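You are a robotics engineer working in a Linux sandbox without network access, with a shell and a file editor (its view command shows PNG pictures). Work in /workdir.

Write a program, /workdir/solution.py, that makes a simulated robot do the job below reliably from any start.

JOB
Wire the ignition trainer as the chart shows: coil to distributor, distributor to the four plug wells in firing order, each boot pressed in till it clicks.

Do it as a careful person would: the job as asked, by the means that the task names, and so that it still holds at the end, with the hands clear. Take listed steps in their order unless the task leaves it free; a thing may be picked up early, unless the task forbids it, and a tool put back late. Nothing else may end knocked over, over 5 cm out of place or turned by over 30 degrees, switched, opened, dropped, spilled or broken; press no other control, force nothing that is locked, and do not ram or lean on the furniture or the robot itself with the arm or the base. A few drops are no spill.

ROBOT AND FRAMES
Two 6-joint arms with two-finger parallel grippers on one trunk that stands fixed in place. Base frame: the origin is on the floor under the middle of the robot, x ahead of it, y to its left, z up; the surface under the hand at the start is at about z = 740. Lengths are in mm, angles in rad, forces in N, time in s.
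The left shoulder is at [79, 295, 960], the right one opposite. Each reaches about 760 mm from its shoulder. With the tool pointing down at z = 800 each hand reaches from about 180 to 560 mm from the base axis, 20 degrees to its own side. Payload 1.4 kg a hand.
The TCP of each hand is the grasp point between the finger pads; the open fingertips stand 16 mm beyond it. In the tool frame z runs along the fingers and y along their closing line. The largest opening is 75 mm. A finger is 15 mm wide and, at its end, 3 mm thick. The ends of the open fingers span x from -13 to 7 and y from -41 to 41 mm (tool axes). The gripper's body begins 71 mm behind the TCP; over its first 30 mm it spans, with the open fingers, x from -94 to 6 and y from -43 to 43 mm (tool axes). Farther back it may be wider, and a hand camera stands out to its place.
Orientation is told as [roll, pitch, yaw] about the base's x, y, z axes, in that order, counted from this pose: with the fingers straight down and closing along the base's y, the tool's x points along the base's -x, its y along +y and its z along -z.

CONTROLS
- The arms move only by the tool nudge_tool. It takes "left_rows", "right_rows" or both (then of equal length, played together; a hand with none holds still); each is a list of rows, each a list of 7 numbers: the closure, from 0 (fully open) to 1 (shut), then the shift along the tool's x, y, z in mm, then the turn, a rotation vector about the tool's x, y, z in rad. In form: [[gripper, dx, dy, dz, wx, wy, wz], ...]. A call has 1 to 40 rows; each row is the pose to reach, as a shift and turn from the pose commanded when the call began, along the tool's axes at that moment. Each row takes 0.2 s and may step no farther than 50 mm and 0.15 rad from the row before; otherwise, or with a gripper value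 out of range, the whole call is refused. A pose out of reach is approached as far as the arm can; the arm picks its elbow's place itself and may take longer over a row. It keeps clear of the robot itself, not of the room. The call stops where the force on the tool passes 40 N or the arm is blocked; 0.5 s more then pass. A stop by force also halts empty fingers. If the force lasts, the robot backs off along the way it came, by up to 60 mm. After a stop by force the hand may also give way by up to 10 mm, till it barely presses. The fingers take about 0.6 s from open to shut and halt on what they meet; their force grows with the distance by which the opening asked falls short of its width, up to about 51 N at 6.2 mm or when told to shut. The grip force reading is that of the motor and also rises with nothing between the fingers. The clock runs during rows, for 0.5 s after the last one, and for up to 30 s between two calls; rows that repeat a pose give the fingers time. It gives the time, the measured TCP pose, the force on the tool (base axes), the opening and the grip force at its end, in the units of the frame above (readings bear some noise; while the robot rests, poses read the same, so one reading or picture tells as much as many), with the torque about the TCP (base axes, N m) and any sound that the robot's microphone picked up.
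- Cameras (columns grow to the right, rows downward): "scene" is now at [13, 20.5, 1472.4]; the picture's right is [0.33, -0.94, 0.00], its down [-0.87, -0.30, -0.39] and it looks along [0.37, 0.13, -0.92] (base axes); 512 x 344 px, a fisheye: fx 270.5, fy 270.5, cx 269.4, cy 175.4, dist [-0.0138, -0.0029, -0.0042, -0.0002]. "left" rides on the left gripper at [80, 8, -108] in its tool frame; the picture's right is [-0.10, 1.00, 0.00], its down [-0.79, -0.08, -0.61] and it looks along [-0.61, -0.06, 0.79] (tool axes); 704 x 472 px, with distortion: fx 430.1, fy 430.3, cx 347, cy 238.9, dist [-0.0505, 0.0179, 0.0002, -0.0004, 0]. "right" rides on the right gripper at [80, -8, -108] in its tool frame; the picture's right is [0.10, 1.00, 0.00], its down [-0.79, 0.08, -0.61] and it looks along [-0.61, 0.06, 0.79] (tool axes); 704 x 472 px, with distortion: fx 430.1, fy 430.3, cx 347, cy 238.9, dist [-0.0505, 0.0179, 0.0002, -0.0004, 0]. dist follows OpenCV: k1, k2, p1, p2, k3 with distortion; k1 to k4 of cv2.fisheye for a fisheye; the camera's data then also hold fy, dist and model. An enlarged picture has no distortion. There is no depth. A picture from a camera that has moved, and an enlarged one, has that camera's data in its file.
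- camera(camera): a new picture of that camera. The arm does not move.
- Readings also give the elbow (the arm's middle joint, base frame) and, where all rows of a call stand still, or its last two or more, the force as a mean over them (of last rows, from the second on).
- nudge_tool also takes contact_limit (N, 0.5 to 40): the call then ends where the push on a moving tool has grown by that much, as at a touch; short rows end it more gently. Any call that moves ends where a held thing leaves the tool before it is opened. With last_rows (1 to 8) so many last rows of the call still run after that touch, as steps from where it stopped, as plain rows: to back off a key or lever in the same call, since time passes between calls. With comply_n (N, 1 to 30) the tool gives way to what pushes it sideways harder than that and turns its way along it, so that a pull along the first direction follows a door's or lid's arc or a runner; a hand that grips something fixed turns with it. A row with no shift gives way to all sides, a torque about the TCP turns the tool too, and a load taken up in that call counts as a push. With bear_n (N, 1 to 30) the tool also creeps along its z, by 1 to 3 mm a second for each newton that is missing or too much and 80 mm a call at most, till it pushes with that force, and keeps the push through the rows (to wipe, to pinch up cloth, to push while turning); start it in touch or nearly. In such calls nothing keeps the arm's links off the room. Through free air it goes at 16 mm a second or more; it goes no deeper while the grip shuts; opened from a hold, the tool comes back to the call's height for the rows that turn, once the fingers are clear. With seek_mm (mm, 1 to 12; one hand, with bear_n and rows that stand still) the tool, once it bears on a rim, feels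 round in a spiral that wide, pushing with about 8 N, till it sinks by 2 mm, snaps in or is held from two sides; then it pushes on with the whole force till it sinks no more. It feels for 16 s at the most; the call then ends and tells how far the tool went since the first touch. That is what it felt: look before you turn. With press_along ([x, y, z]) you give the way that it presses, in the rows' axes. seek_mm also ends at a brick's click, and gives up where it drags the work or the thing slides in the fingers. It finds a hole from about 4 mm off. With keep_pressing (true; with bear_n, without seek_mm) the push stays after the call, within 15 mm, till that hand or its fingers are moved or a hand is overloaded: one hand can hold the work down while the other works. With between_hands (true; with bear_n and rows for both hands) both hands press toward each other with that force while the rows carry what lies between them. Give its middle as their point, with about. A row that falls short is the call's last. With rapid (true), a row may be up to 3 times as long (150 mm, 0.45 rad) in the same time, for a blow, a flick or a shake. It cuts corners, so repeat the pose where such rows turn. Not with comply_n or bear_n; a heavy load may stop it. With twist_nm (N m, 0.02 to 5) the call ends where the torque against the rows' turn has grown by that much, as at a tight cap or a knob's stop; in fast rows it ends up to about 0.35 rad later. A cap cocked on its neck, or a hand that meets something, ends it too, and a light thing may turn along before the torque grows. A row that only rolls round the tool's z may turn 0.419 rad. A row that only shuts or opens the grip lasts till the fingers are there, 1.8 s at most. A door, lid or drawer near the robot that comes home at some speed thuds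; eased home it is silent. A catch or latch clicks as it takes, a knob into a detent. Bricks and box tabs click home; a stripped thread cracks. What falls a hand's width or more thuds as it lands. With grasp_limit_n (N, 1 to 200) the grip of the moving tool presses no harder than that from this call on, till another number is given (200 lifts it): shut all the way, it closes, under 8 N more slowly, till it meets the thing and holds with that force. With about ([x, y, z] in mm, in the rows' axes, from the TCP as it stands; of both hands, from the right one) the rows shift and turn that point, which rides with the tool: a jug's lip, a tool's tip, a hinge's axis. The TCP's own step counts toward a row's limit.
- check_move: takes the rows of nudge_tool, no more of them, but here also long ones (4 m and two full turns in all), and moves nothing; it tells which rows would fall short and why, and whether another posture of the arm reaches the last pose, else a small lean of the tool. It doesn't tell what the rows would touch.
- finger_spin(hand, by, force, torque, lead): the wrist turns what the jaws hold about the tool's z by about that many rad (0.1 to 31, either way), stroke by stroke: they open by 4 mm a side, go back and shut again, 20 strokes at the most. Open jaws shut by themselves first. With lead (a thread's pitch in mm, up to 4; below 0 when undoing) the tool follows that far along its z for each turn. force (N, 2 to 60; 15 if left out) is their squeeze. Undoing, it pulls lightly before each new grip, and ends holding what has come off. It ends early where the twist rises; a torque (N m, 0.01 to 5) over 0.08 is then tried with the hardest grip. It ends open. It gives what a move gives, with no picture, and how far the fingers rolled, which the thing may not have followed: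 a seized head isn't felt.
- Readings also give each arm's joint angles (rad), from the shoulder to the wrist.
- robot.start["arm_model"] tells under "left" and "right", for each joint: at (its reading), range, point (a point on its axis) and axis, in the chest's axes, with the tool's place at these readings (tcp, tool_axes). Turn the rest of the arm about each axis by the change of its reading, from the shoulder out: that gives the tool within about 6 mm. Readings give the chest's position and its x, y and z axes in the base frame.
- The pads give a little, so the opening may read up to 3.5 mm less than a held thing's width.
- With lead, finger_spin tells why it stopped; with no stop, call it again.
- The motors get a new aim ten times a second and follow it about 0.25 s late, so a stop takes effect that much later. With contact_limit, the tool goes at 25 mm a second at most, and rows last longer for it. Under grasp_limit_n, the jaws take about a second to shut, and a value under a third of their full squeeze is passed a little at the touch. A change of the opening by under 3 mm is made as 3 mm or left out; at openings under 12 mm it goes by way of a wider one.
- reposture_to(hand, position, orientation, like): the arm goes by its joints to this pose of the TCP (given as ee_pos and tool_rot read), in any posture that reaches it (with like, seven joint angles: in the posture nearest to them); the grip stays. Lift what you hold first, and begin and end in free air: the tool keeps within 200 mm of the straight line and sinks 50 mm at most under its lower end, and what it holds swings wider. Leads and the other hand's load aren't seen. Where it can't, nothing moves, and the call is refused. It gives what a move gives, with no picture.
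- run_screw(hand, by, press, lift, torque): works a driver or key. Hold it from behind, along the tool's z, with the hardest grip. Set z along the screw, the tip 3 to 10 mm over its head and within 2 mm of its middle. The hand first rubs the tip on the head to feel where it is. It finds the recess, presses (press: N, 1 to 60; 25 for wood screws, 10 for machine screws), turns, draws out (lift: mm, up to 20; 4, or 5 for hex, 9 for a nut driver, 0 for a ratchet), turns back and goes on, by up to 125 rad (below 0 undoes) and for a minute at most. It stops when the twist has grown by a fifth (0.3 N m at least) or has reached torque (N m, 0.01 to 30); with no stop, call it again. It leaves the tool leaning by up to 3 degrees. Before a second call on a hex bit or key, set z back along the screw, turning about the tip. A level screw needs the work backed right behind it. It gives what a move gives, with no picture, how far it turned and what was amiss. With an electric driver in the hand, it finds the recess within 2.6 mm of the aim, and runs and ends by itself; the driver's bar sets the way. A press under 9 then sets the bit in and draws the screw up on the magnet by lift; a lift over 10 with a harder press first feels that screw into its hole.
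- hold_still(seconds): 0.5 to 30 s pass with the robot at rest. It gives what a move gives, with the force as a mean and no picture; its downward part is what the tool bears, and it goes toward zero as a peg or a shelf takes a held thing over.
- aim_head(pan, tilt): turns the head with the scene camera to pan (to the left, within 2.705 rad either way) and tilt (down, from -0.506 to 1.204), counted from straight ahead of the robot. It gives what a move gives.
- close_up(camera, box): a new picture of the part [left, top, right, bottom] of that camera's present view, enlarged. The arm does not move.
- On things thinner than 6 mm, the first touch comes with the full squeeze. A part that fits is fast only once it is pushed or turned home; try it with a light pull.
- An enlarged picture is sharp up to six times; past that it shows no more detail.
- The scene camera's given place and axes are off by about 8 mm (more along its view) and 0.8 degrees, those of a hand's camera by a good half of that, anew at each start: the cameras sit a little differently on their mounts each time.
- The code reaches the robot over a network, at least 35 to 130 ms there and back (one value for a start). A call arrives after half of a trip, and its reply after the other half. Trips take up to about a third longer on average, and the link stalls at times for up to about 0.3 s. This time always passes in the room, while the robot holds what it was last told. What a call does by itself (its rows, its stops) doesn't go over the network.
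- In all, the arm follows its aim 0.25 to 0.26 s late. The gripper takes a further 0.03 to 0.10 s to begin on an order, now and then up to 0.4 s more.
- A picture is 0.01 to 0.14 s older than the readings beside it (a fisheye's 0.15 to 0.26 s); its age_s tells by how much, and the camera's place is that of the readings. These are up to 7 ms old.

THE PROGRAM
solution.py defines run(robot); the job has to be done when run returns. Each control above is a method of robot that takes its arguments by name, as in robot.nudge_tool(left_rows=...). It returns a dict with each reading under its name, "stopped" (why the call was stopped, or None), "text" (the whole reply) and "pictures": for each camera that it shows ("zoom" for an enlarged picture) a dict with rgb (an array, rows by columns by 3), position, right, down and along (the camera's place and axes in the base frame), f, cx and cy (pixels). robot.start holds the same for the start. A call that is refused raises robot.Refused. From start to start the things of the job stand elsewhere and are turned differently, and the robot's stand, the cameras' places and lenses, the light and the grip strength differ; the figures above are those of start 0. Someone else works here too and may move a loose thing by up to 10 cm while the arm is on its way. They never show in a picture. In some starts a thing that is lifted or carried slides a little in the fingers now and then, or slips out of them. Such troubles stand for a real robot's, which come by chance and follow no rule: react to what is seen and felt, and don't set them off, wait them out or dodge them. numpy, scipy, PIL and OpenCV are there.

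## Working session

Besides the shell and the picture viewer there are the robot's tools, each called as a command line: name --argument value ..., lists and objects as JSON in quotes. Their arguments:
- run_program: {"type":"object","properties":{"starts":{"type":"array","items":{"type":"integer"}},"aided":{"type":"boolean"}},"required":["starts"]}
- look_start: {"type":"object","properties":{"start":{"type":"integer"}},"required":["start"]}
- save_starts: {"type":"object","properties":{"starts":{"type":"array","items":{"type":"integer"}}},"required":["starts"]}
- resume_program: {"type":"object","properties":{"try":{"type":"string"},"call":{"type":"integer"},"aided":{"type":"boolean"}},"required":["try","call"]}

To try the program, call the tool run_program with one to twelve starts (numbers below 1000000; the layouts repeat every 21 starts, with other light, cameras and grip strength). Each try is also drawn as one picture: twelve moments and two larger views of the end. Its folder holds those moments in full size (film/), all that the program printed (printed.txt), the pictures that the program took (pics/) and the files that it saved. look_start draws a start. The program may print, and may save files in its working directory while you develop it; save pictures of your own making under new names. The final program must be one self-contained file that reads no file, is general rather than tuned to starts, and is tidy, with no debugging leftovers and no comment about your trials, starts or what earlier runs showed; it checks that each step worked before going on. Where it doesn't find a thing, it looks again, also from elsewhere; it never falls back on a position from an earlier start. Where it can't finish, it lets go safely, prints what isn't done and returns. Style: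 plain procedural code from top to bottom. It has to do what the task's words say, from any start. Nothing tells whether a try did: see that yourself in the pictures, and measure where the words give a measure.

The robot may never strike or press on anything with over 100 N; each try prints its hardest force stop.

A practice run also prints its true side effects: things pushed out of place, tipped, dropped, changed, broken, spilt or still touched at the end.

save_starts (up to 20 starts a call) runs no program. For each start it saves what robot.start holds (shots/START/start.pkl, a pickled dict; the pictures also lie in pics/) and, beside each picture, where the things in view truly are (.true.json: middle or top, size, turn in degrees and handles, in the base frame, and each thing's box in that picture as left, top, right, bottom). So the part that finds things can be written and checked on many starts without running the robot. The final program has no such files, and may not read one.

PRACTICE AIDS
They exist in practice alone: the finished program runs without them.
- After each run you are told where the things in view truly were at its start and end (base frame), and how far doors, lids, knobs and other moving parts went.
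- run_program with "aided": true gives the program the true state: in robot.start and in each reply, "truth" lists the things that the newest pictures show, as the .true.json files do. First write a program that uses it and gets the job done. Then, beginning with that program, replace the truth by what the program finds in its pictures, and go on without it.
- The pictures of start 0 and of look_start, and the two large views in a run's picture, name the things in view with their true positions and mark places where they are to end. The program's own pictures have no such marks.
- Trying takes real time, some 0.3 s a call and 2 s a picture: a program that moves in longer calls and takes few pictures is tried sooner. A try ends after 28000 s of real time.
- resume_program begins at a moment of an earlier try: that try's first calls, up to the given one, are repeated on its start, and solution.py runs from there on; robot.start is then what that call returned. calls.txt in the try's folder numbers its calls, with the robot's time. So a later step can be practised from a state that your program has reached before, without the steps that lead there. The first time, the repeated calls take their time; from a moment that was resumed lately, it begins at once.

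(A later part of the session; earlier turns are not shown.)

View /workdir/v/m.png

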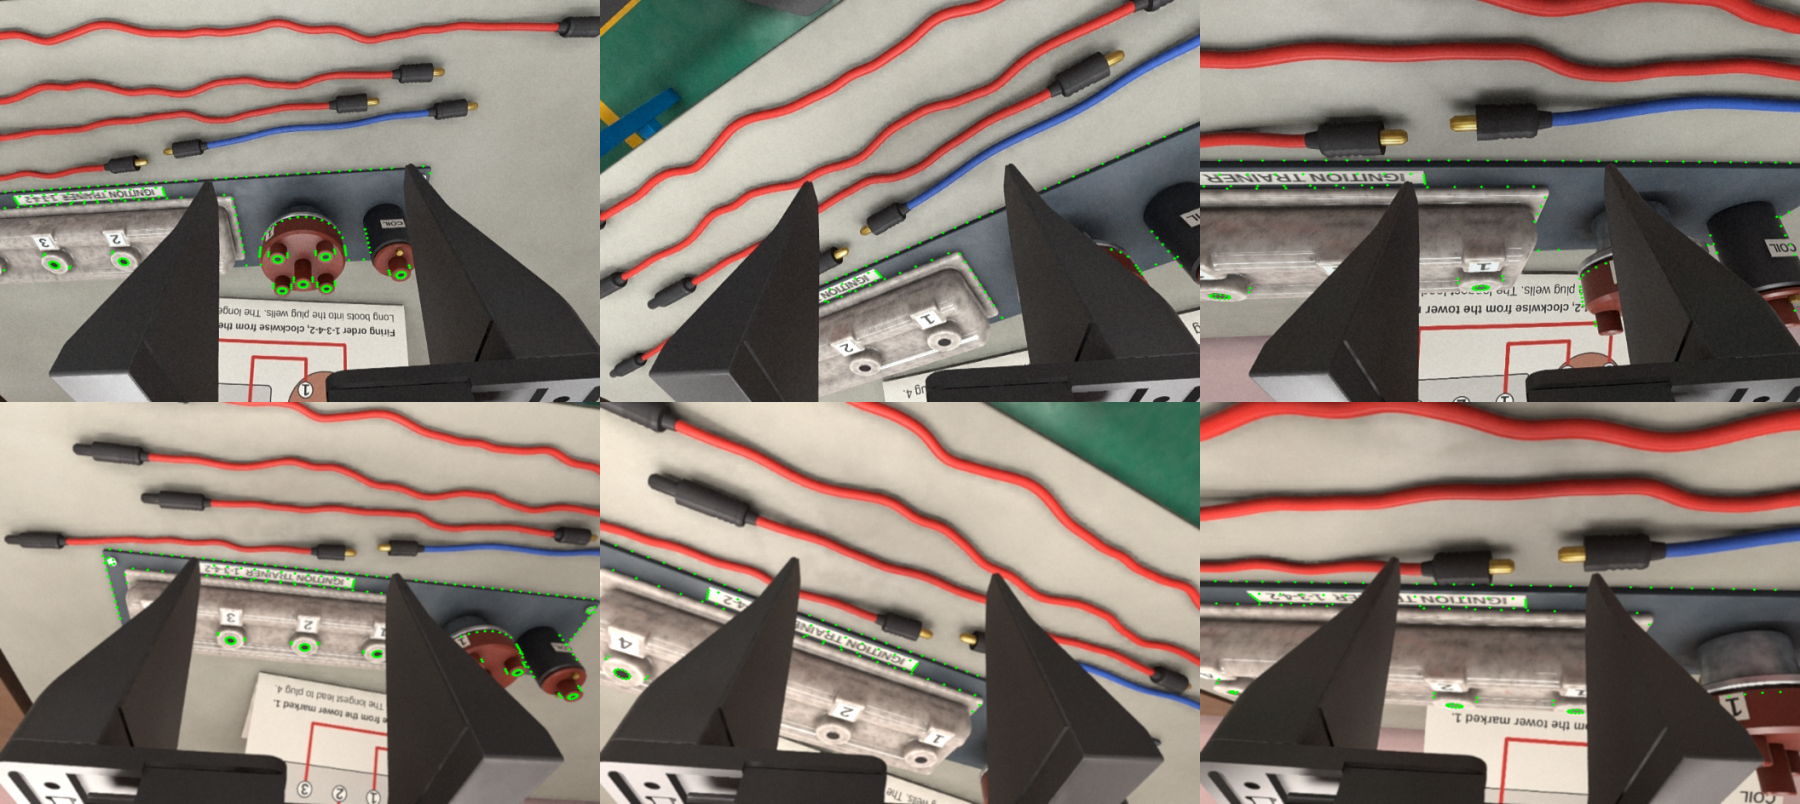

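```bash
cd /workdir && ls
```

```text
P.py
__pycache__
am.py
ba.py
ba2.pkl
ba2.py
ba3.py
build.sh
dev.py
devlog.py
edge.py
lib.py
mont.py
parts
pics
runs
s1.py
s2.py
s3.py
s4.py
s5.py
s6.py
s7.py
s8.pkl
s8.py
sc.py
shots
solution.py
start0
survey_tail.py
t1.py
t2.py
tr.py
v
```

```bash
cd /workdir && cat parts/10_base.py parts/20_cams.py
```

```text
"""Wire the ignition trainer: coil to distributor, then the plug leads in firing order.

Lengths are in mm and angles in rad. "World" is the base frame as the scene camera sees the
trainer in it. Each arm's readings are tied to the world by an error model that every picture
of its hand camera refines.
"""
import itertools
from types import SimpleNamespace

import cv2
import numpy as np
from scipy import ndimage
from scipy.sparse import coo_matrix
from scipy.sparse.csgraph import dijkstra

SIDE = {"left": 1, "right": -1}
OTHER = {"left": "right", "right": "left"}
X, Y, UP = np.eye(3)
TABLE = 740.0

# The trainer in its own frame: origin under the distributor's middle, x away from the robot.
SOCKETS = {
    "coil": (0, 104, 842.5), "centre": (0, 0, 849),
    "tower 1": (-25, -25, 835), "tower 3": (-25, 25, 835),
    "tower 4": (25, 25, 835), "tower 2": (25, -25, 835),
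    "well 1": (0, -126, 802), "well 2": (0, -214, 802),
    "well 3": (0, -302, 802), "well 4": (0, -390, 802),
}
PLATE = (-70.4, 70.4, -460.0, 152.4, 748.0)  # near, far, right, left, top

# Boots: length and radius of the nose, and whole length without the strain relief.
BOOTS = {"short": (13.0, 4.0, 43.0), "long": (20.0, 5.5, 64.0)}
BOOT_RADIUS = 9.0

# Leads in the order of the job: the cord's length and the sockets of its two ends.
LEADS = {
    "coil lead": (240.0, "coil", "centre"),
    "lead 1": (280.0, "tower 1", "well 1"),
    "lead 3": (490.0, "tower 3", "well 3"),
    "lead 4": (590.0, "tower 4", "well 4"),
    "lead 2": (370.0, "tower 2", "well 2"),
}


# ---------------------------------------------------------------- geometry

def unit(v):
    v = np.asarray(v, float)
    return v / np.maximum(np.linalg.norm(v, axis=-1, keepdims=True), 1e-9)


def size(v):
    return np.linalg.norm(v, axis=-1)


def turn(w):
    return cv2.Rodrigues(np.asarray(w, float))[0]


def turn_of(R):
    return cv2.Rodrigues(np.ascontiguousarray(R))[0].ravel()


def across(v, axis):
    """The unit part of v that is square to the unit vector axis."""
    return unit(v - axis * np.sum(v * axis, -1, keepdims=True))


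def heading(angle):
    return np.array([np.cos(angle), np.sin(angle), 0.0])


POINTING_DOWN = np.diag([-1.0, 1.0, -1.0])


def tool_axes(azimuth, tilt):
    """A tool that is swung up from straight down toward the azimuth, its camera underneath."""
    return turn(azimuth * UP) @ turn(-tilt * Y) @ POINTING_DOWN


# ---------------------------------------------------------------- kinematics

JOINT_LOW = np.array([-2.583, -1.535, 0.035, -1.535, 0.035, -2.059])
JOINT_HIGH = np.array([3.019, 2.059, 3.054, 1.535, 3.106, 2.059])
UPPER_ARM, FOREARM, WRIST_LINK = 264.0, 252.24, 74.0
WRIST_TO_TCP = np.array([44.0, 0.0, 166.3])


def about(axis, angle):
    """Rotations about a unit axis by one or many angles."""
    K, angle = np.cross(np.eye(3), axis), np.asarray(angle)[..., None, None]
    return np.eye(3) + np.sin(angle) * K + (1 - np.cos(angle)) * (K @ K)


def chain(hand, q):
    """The tool's place and axes, and the joints' places and axes, for one or many postures."""
    s, q = SIDE[hand], np.moveaxis(q, -1, 0)
    R = about(UP, -s * q[0])
    p = (60, 300 * s, 960) + 20 * R[..., 0]
    points, axes = [p - 20 * R[..., 0]], [-s * R[..., 2]]
    for angle, link in ((q[1], (0, 0, UPPER_ARM)), (q[2] - np.pi / 2, (245, 0, 60)),
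                        (q[3], (WRIST_LINK, 0, 0))):
        points.append(p)
        axes.append(R[..., 1])
        R = R @ about(Y, angle)
        p = p + R @ link
    axes.append(s * R[..., 2])
    R = R @ about(UP, s * (q[4] - np.pi / 2))
    axes.append(-s * R[..., 0])
    R = R @ about(X, -s * q[5]) @ about(Y, np.pi / 2)
    return p + R @ WRIST_TO_TCP, R, np.stack(points + [p, p], -2), np.stack(axes, -2)


def solve(hand, p, R, offsets=0.0):
    """Joint angles for one or many tool poses, and how far (rad) they stay from any limit."""
    s = SIDE[hand]
    x, y, z = R[..., 0], R[..., 1], R[..., 2]
    wrist = p - R @ WRIST_TO_TCP - (60, 300 * s, 960)
    azimuth = np.arctan2(wrist[..., 1], wrist[..., 0])
    out = np.stack([np.cos(azimuth), np.sin(azimuth), 0 * azimuth], -1)
    slope = np.arctan2(z[..., 2], np.sum(z * out, -1))
    slope = np.where(slope > np.pi / 2, slope - 2 * np.pi, slope)
    swing = np.arcsin(np.clip(np.sum(z * np.cross(UP, out), -1), -1, 1))
    normal = np.cos(slope)[..., None] * UP - np.sin(slope)[..., None] * out
    roll = np.arctan2(np.sum(normal * y, -1), -np.sum(normal * x, -1))
    a = size(wrist[..., :2]) - 20 - WRIST_LINK * np.cos(slope)
    b = wrist[..., 2] - WRIST_LINK * np.sin(slope)
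    span, spread = np.hypot(a, b), UPPER_ARM ** 2 - FOREARM ** 2
    upper = np.arctan2(b, a) + np.arccos(np.clip((span + spread / span) / (2 * UPPER_ARM), -1, 1))
    lower = np.arctan2(b, a) - np.arccos(np.clip((span - spread / span) / (2 * FOREARM), -1, 1))
    lower = lower - np.arctan2(60, 245)
    q = np.stack([-s * azimuth, np.pi / 2 - upper, upper - lower, lower - slope,
                  np.pi / 2 + s * swing, -s * roll], -1)
    room = np.minimum(q - offsets - JOINT_LOW, JOINT_HIGH - q + offsets).min(-1)
    return q, np.minimum(room, (UPPER_ARM + FOREARM - span) / 150)


def read_pose(reply, hand):
    roll, pitch, yaw = reply[hand + "_tool_rot"]
    R = turn(yaw * UP) @ turn(pitch * Y) @ turn(roll * X) @ POINTING_DOWN
    return np.array(reply[hand + "_ee_pos"], float), R


# An arm's error model: offsets of the joints, their sag under the links' weight, a shift of the
# arm's foot, and a shift and turn of the camera on its mount.
ARM_SPREAD = np.r_[[0.03] * 6, 0.002, 0.002, 0.005, 0.005, [9.0] * 3, [4.5, 3.5, 5.5], [0.006] * 3]
LINK_WEIGHTS = np.array([0.0147, 0.0098, 0.0039, 0.0039, 0.0059])  # N m for each mm of lever


def misreading(hand, q, errors):
    """By how much the joints' true angles exceed their readings q."""
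    p, R, points, axes = chain(hand, q)
    middles = np.vstack([(points[1:4] + points[2:5]) / 2, points[4], p + R @ (-44, 0, -100)])
    loads = [np.cross(UP, LINK_WEIGHTS[j - 1:] @ (middles[j - 1:] - points[j])) @ axes[j]
             for j in range(1, 5)]
    return errors[:6] + np.r_[0, errors[6:10] * loads, 0]


def true_tool(hand, q, errors):
    """Where the tool is in the world when the joints read q."""
    p, R = chain(hand, q + misreading(hand, q, errors))[:2]
    return p + errors[10:13], R

# ---------------------------------------------------------------- cameras and outlines

def camera_axes(cam):
    return np.array([cam["right"], cam["down"], cam["along"]], float)


def placed(cam, position, axes):
    return dict(cam, position=position, right=axes[0], down=axes[1], along=axes[2])


def nudged_camera(cam, change):
    """The camera after a shift (the first three values) and a turn about its own place."""
    return placed(cam, cam["position"] + change[:3], camera_axes(cam) @ turn(change[3:6]).T)


def project(cam, points):
    local = (np.asarray(points, float) - cam["position"]) @ camera_axes(cam).T
    flat = local[..., :2] / np.maximum(local[..., 2:], 1.0)
    r2 = np.sum(flat ** 2, -1, keepdims=True)
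    k = cam.get("dist")
    if cam.get("model") == "fisheye":
        angle = np.arctan(np.sqrt(r2 + 1e-12))
        flat = flat * angle * np.polyval([*k[::-1], 1], angle ** 2) / np.sqrt(r2 + 1e-12)
    elif k is not None:
        r2, skew = np.minimum(r2, 2.0), np.array([k[3], k[2]])
        radial = np.polyval([k[4], k[1], k[0], 1], r2)
        flat = flat * (radial + 2 * flat @ skew[:, None]) + r2 * skew
    return flat * (cam["f"], cam.get("fy", cam["f"])) + (cam["cx"], cam["cy"])


def ray(cam, pixels):
    pixels = np.asarray(pixels, float)
    K = np.array([[cam["f"], 0, cam["cx"]], [0, cam.get("fy", cam["f"]), cam["cy"]], [0, 0, 1]])
    undo = cv2.fisheye.undistortPoints if cam.get("model") == "fisheye" else cv2.undistortPoints
    flat = undo(pixels.reshape(-1, 1, 2), K, np.array(cam.get("dist", [0] * 4), float))
    local = np.c_[flat.reshape(-1, 2), np.ones(len(flat))]
    return unit(local @ camera_axes(cam)).reshape(*pixels.shape[:-1], 3)


def at_height(cam, pixels, z):
    d = ray(cam, pixels)
    return cam["position"] + d * (z - cam["position"][2]) / d[..., 2:]


def in_view(cam, pixels, rim=4):
    height, width = cam["rgb"].shape[:2]
    return np.all((pixels > rim) & (pixels < (width - 1 - rim, height - 1 - rim)), -1)


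def prepared(picture):
    smooth = cv2.GaussianBlur(picture["rgb"].astype(np.float32), (0, 0), 0.8)
    return dict(picture, smooth=smooth, tones=np.log(smooth + 20))


def sample(image, pixels):
    grid = pixels.astype(np.float32).reshape(len(pixels), -1, 2)
    values = cv2.remap(image, grid, None, cv2.INTER_LINEAR, borderMode=cv2.BORDER_REPLICATE)
    return values.reshape(*pixels.shape[:-1], *image.shape[2:])


# An outline is an array of samples: place, direction along the edge, outward direction, and the
# way in which the colour's logarithm changes outward (all zero: any change).
DARK = np.array([1, 1, 1]) / 3
RED = np.array([-1, 0.5, 0.5])
BRASS = np.array([-0.4, -0.6, 1])
ANY = np.zeros(3)


def outline(places, along, outward, tone):
    return np.stack(np.broadcast_arrays(places, along, outward, tone), 1)


def arc(centre, radius, tone, angles, u=X, v=Y):
    c, s = np.cos(angles)[:, None], np.sin(angles)[:, None]
    return outline(centre + radius * (c * u + s * v), c * v - s * u, c * u + s * v, tone)


def line(a, b, outward, tone, count):
    a, b = np.array(a, float), np.array(b, float)
    return outline(a + (b - a) * (np.arange(count)[:, None] + 0.5) / count, unit(b - a), outward, tone)


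def flanks(eye, a, b, radius, tone, count):
    """The two sides of a cylinder from a to b, as seen from the eye."""
    axis = unit(b - a)
    toward = across(eye - a, axis)
    lean = radius / max((eye - a) @ toward, 2 * radius)
    sides = [lean * toward + s * np.sqrt(1 - lean ** 2) * np.cross(axis, toward) for s in (1, -1)]
    return np.concatenate([line(a + radius * n, b + radius * n, n, tone, count) for n in sides])


def drawn(cam, edges):
    """An outline's pixels, its outward normals there, and which samples can be seen."""
    pixels, ahead, beside = project(cam, [edges[:, 0], edges[:, 0] + 0.2 * edges[:, 1],
                                          edges[:, 0] + 0.2 * edges[:, 2]])
    normals = unit((ahead - pixels)[:, ::-1] * (1, -1))
    normals *= np.where(np.sum(normals * (beside - pixels), -1) < 0, -1, 1)[:, None]
    seen = in_view(cam, pixels) & ((edges[:, 0] - cam["position"]) @ cam["along"] > 20)
    if "hidden" in cam:
        seen &= sample(cam["hidden"], pixels[:, None])[:, 0] == 0
    return pixels, normals, seen


def contrast(cam, pixels, step, tone):
    change = sample(cam["tones"], pixels + step) - sample(cam["tones"], pixels - step)
    return np.where(tone.any(-1), np.sum(change * tone, -1), 0.6 * size(change))


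def snap(cam, edges, reach):
    """For each sample the best edge within reach (px): its pixel, its normal and a weight."""
    pixels, normals, seen = drawn(cam, edges)
    n, rows = normals[:, None], np.arange(len(edges))
    steps = np.arange(-reach - 0.5, reach + 0.6, 0.5)
    found = contrast(cam, pixels[:, None] + steps[:, None] * n, n, edges[:, None, 3])
    inner = found[:, 1:-1]
    peaks = (inner >= found[:, 2:]) & (inner > found[:, :-2])
    merit = peaks * np.sqrt(np.clip(inner, 0, 0.6)) * np.exp(-0.5 * (steps[1:-1] / reach) ** 2)
    best = merit.argmax(1)
    pixels = pixels + steps[best + 1, None] * normals
    # The edge proper lies where the colour is half way between those of its two sides.
    for _ in range(2):
        colours = sample(cam["smooth"], pixels[:, None] + np.linspace(-2, 2, 9)[:, None] * n)
        jump = colours[:, -1:] - colours[:, :1]
        share = np.sum((colours - colours[:, :1]) * jump, -1) / (np.sum(jump ** 2, -1) + 1e-6)
        offset = 2.25 - 0.5 * np.clip(share, 0, 1).sum(1)
        pixels = pixels + np.clip(offset, -0.7, 0.7)[:, None] * normals
    return pixels, normals, seen * peaks[rows, best] * np.clip((inner[rows, best] - 0.04) / 0.1, 0, 1)


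def search(views_of, prior, cov, count=6000):
    """The values, of the many that the prior allows, at which the outlines suit their pictures best.

    views_of(values) lists pairs of a camera and an outline. Gives the values and their merit."""
    root, dice, parts = np.linalg.cholesky(cov), np.random.default_rng(0), []
    nudged = [views_of(prior + 0.05 * column) for column in root.T]
    for k, (cam, edges) in enumerate(views_of(prior)):
        pixels, normals, seen = drawn(cam, edges)
        seen = np.flatnonzero(seen)[::1 + seen.sum() // 160]
        slopes = np.array([(project(v[k][0], v[k][1][seen, 0]) - pixels[seen]) / 0.05 for v in nudged])
        if len(seen):
            parts.append((cam, pixels[seen, None], normals[seen, None], edges[seen, None, 3], slopes))
    if not parts:
        return prior, 0.0
    slopes = np.concatenate([part[4] for part in parts], 1)
    motion = np.einsum("inc,jnc->ij", slopes, slopes) / slopes.shape[1]
    step = max(np.sqrt(np.trace(motion)) / 6, 2.0)
    draws = 1.2 * dice.standard_normal((count, len(prior)))
    while True:
        merit = np.concatenate([
            np.clip(contrast(cam, pixels + np.einsum("di,inc->ndc", draws, slope), step * normals, tone)
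                    / 0.25, -1, 1) for cam, pixels, normals, tone, slope in parts]).mean(0)
        merit -= 0.006 * np.sum(draws ** 2, 1)
        best = draws[np.argsort(-merit)[:40]]
        if step < 1.6:
            return prior + root @ best[0], merit.max()
        spread = np.linalg.cholesky(np.linalg.inv(2 * np.eye(len(prior)) + 2 * motion / step ** 2))
        draws = (best[:, None] + dice.standard_normal((40, 30, len(prior))) @ spread.T)
        draws, step = np.vstack([best, *draws]), step / 1.5


def support(views, within=1.2):
    """The share of the visible samples that lie on a fitting edge of their picture."""
    hits = total = 0
    for cam, edges in views:
        pixels, _, seen = drawn(cam, edges)
        found, _, weight = snap(cam, edges, 2 * within)
        hits += np.sum(weight * (size(found - pixels) < within))
        total += seen.sum()
    return hits / max(total, 12)


def adjust(views_of, prior, cov, start=None, reaches=(8, 5, 3, 2, 2), noise=0.6):
    """Fit values to pictures: the values, their covariance and the support that they find."""
    x = np.array(prior if start is None else start, float)
    belief, deltas = np.linalg.inv(cov), 0.01 * np.sqrt(np.diag(cov))

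    def pixels_at(values):
        return np.concatenate([project(cam, edges[:, 0]) for cam, edges in views_of(values)])

    for reach in reaches:
        found, normals, weight = (np.concatenate(part) for part in
                                  zip(*[snap(cam, edges, reach) for cam, edges in views_of(x)]))
        pixels = pixels_at(x)
        miss = np.sum((found - pixels) * normals, -1)
        J = np.stack([np.sum((pixels_at(x + d) - pixels) * normals, -1) for d in np.diag(deltas)], 1)
        J, step = J / deltas, np.zeros(len(x))
        for scale in np.linspace(reach, max(noise, reach / 4), 6):
            w = weight / (1 + ((miss - J @ step) / scale) ** 2) ** 2 / max(noise, reach / 3) ** 2
            information = belief + J.T @ (w[:, None] * J)
            step = np.linalg.solve(information, J.T @ (w * miss) + belief @ (prior - x))
        x = x + step
    return x, np.linalg.inv(information), support(views_of(x), 2 * noise)
```

```bash
cd /workdir && cat parts/25_hand.py parts/30_trainer.py
```

```text
# ---------------------------------------------------------------- the hand and its camera

# A finger, in tool axes and outward from its inner face: its ridge on the camera's side and the
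# slanting edge of its inner face.
FINGER_RIDGE = np.array([(6.5, 3, 16), (6.5, 4, 8), (6.5, 5.6, 0), (6.5, 6.7, -8), (6.5, 12.7, -24),
                         (6.5, 19.5, -40)])
FINGER_SLANT = np.array([(-4.9, 0, 16), (-8.4, 0, 12), (-14.1, 0, 6), (-20.2, 0, -2), (-29.1, 0, -16),
                         (-41.2, 0, -34)])


def mount(hand, errors=np.zeros(19)):
    """The hand camera's place and axes in the tool's frame."""
    s = SIDE[hand]
    along = unit([-0.609, -0.06 * s, 0.791])
    right = across(np.array([-0.0975 * s, 0.995, 0]), along)
    axes = np.array([right, np.cross(along, right), along])
    return np.array([79.8, 7.8 * s, -108]) + errors[13:16], axes @ turn(errors[16:19]).T


def joints_at_picture(hand, picture):
    place, axes = mount(hand)
    R = camera_axes(picture).T @ axes
    return solve(hand, picture["position"] - R @ place, R)[0]


def hand_camera(hand, picture, errors):
    """The picture with the place and axes that its camera truly had, by the error model."""
    p, R = true_tool(hand, picture["joints"], errors)
    place, axes = mount(hand, errors)
    return placed(picture, p + R @ place, axes @ R.T)


def finger_outline(opening):
    parts = []
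    for s in (1, -1):
        ridge, slant = ((edge + (0, opening / 2, 0)) * (1, s, 1) for edge in (FINGER_RIDGE, FINGER_SLANT))
        parts += [line(a, b, s * Y, DARK, 4) for a, b in itertools.pairwise(ridge)]
        parts += [line(a, b, (UP - X) / 2 - s * Y, DARK, 4) for a, b in itertools.pairwise(slant)]
        parts.append(line(ridge[0] - 2.7 * s * Y, ridge[0] - 0.5 * s * Y, UP, DARK, 4))
    return np.concatenate(parts)


def blotted(cam, bodies, rim):
    """A mask of what convex bodies, given by their corners, hide from the camera."""
    mask = np.zeros(cam["rgb"].shape[:2], np.uint8)
    for corners in bodies:
        hull = cv2.convexHull(np.clip(project(cam, corners), -9000, 9000).astype(np.int32))
        cv2.fillConvexPoly(mask, hull, 1)
        cv2.polylines(mask, [hull], True, 1, rim)
    return mask


def finger_bodies(opening):
    """The fingers, slice by slice, in the tool's frame."""
    ridge = np.vstack([FINGER_RIDGE, (6.5, 27, -64)])
    bodies = []
    for s, (a, b) in itertools.product((1, -1), itertools.pairwise(ridge)):
        corners = [corner for x, y, z in (a, b) for corner in
                   ((x, y, z), (x, 0, z), (np.interp(z, (-64, -2, 16), (-62, -20.2, -4.9)), 0, z))]
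        bodies.append((np.array(corners) + (0, opening / 2, 0)) * (1, s, 1))
    return bodies + [np.array(list(itertools.product((7, -94), (-70, 70), (-56, -66))))]


def find_mount(hand, picture, opening, errors, cov):
    """Refine the camera's mount from the fingers in its picture; also tell how well they fit."""
    edges, picture = finger_outline(opening), dict(picture, hidden=0 * picture["hidden"])

    def views_of(values):
        return [(placed(picture, *mount(hand, np.r_[errors[:13], values])), edges)]

    start = search(views_of, errors[13:], cov[13:, 13:])[0]
    values, spread, fit = adjust(views_of, errors[13:], cov[13:, 13:], start, (5, 3, 2))
    errors, cov = np.r_[errors[:13], values], cov.copy()
    cov[13:, 13:] = spread + np.diag([0.3] * 3 + [0.002] * 3) ** 2
    return errors, cov, fit


PICTURE_NOISE = np.diag([0.8] * 3 + [0.004] * 3) ** 2  # of a camera's pose, beyond the error model


def learn_from(hand, picture, edges_for, errors, cov):
    """Fit a hand picture to outlines in the world, and let the error model follow.

    Gives the fitted camera, the new errors and their covariance, and the fit's support."""
    def change_from(cam, values):
        other = hand_camera(hand, picture, values)
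        return np.r_[other["position"] - cam["position"], turn_of(camera_axes(other).T @ camera_axes(cam))]

    cam = hand_camera(hand, picture, errors)
    J = np.stack([change_from(cam, errors + d) for d in np.diag(0.01 * ARM_SPREAD)], 1) / (0.01 * ARM_SPREAD)
    S = J @ cov @ J.T + PICTURE_NOISE
    edges = edges_for(cam["position"])
    change = search(lambda values: [(nudged_camera(cam, values), edges)], np.zeros(6), S)[0]
    edges = edges_for(cam["position"] + change[:3])
    change, spread, fit = adjust(lambda values: [(nudged_camera(cam, values), edges)], np.zeros(6), S, change,
                                 (6, 4, 2.5, 2), 0.8)
    gain = cov @ J.T @ np.linalg.inv(S)
    learnt = errors + gain @ change
    learnt += gain @ (J @ (learnt - errors) - change_from(cam, learnt))
    return nudged_camera(cam, change), learnt, cov - gain @ (S - spread) @ gain.T, fit


# ---------------------------------------------------------------- the trainer

# Solids are upright blocks with round corners: middle (x, y), half sizes, corner radius and top.
TRAINER_SOLIDS = np.array(
    [(0, -154, 70, 306, 0, 748), (0, -258, 34, 160, 10, 790), (0, 0, 0, 0, 49, 821), (0, 104, 0, 0, 26, 828)]
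    + [(x, y, 0, 0, 16 if "well" in name else 10, z) for name, (x, y, z) in SOCKETS.items()], float)
RING = np.linspace(0, 2 * np.pi, 12, endpoint=False)


def gap_to(solids, points):
    beside = size(np.maximum(np.abs(points[..., None, :2] - solids[:, :2]) - solids[:, 2:4], 0)) - solids[:, 4]
    return np.maximum(beside, points[..., None, 2] - solids[:, 5]).min(-1)


def to_world(site, points):
    return np.asarray(points, float) @ site.axes.T + site.origin


def to_trainer(site, points):
    return (points - site.origin) @ site.axes


def trainer_outline(site, eye, solids=TRAINER_SOLIDS):
    import tr
    eye = to_trainer(site, eye)
    edges = tr.tr_edges(tr.G, eye)
    sight = edges[:, :1] + unit(eye - edges[:, :1]) * np.geomspace(3, 160, 20)[:, None]
    edges = edges[(gap_to(solids, sight) > -1.5).all(1)]
    edges[:, :3] = edges[:, :3] @ site.axes.T
    edges[:, 0] += site.origin
    return edges


def spot_trainer(cam):
    """The trainer's rough place and yaw: a dark plate with a red cap, on a light table."""
    tones = cam["tones"]
    light, red = tones.mean(2), np.clip(-tones @ RED, 0, 0.4).astype(np.float32)
    near, far, right, left, top = PLATE
    ys = np.linspace(right + 15, left - 15, 16)
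    plate = ([(near + 7, y, top) for y in ys if not -330 < y < -180]
             + [(near + 25, y, top) for y in (60, 100, 140, -70)] + [(x, right + 8, top) for x in (-40, 0, 40)])
    around = ([(near - 10, y, TABLE) for y in ys] + [(-30, y, 790) for y in np.linspace(-100, -420, 8)]
              + [(x, y, TABLE) for x in (-50, -20) for y in (left + 12, right - 12)])
    cap = [(x, y, 822) for x in (-35, -10, 10, 35) for y in (-12, 12)] + [(0, y, 824) for y in (-38, 38, 86, 122)]
    grid = np.stack(np.meshgrid(np.arange(330, 680, 5.0), np.arange(-150, 450, 5.0), [0]), -1).reshape(-1, 1, 3)
    found = []
    for yaw in np.linspace(-0.3, 0.3, 21):
        dark, bright, capped = (sample(image, project(cam, grid + points @ about(UP, yaw).T)).mean(1)
                                for image, points in ((light, plate), (light, around), (red, cap)))
        merit = bright - dark + 2 * capped
        found.append((merit.max(), *grid[merit.argmax(), 0, :2], yaw))
    return np.array(max(found)[1:])


def site_at(values):
    return SimpleNamespace(origin=np.r_[values[:2], 0], yaw=values[2], axes=about(UP, values[2]))


def fit_trainer(cams, rough):
    """The trainer's place and yaw with the scene camera's error, and the support for them."""
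    first = site_at(rough)
    edges = trainer_outline(first, cams[0]["position"])

    def views_of(values):
        moved, shifted = site_at(values), edges.copy()
        shifted[:, 0] = to_world(moved, to_trainer(first, edges[:, 0]))
        return [(nudged_camera(cam, values[3:]), shifted) for cam in cams]

    prior = np.r_[rough, np.zeros(6)]
    start = search(views_of, prior, np.diag([12, 12, 0.025, 3, 3, 8, 0.005, 0.005, 0.005]) ** 2)[0]
    values, _, fit = adjust(views_of, prior, np.diag([50, 50, 0.1, 5, 5, 8, 0.008, 0.008, 0.008]) ** 2, start)
    return values, fit
```

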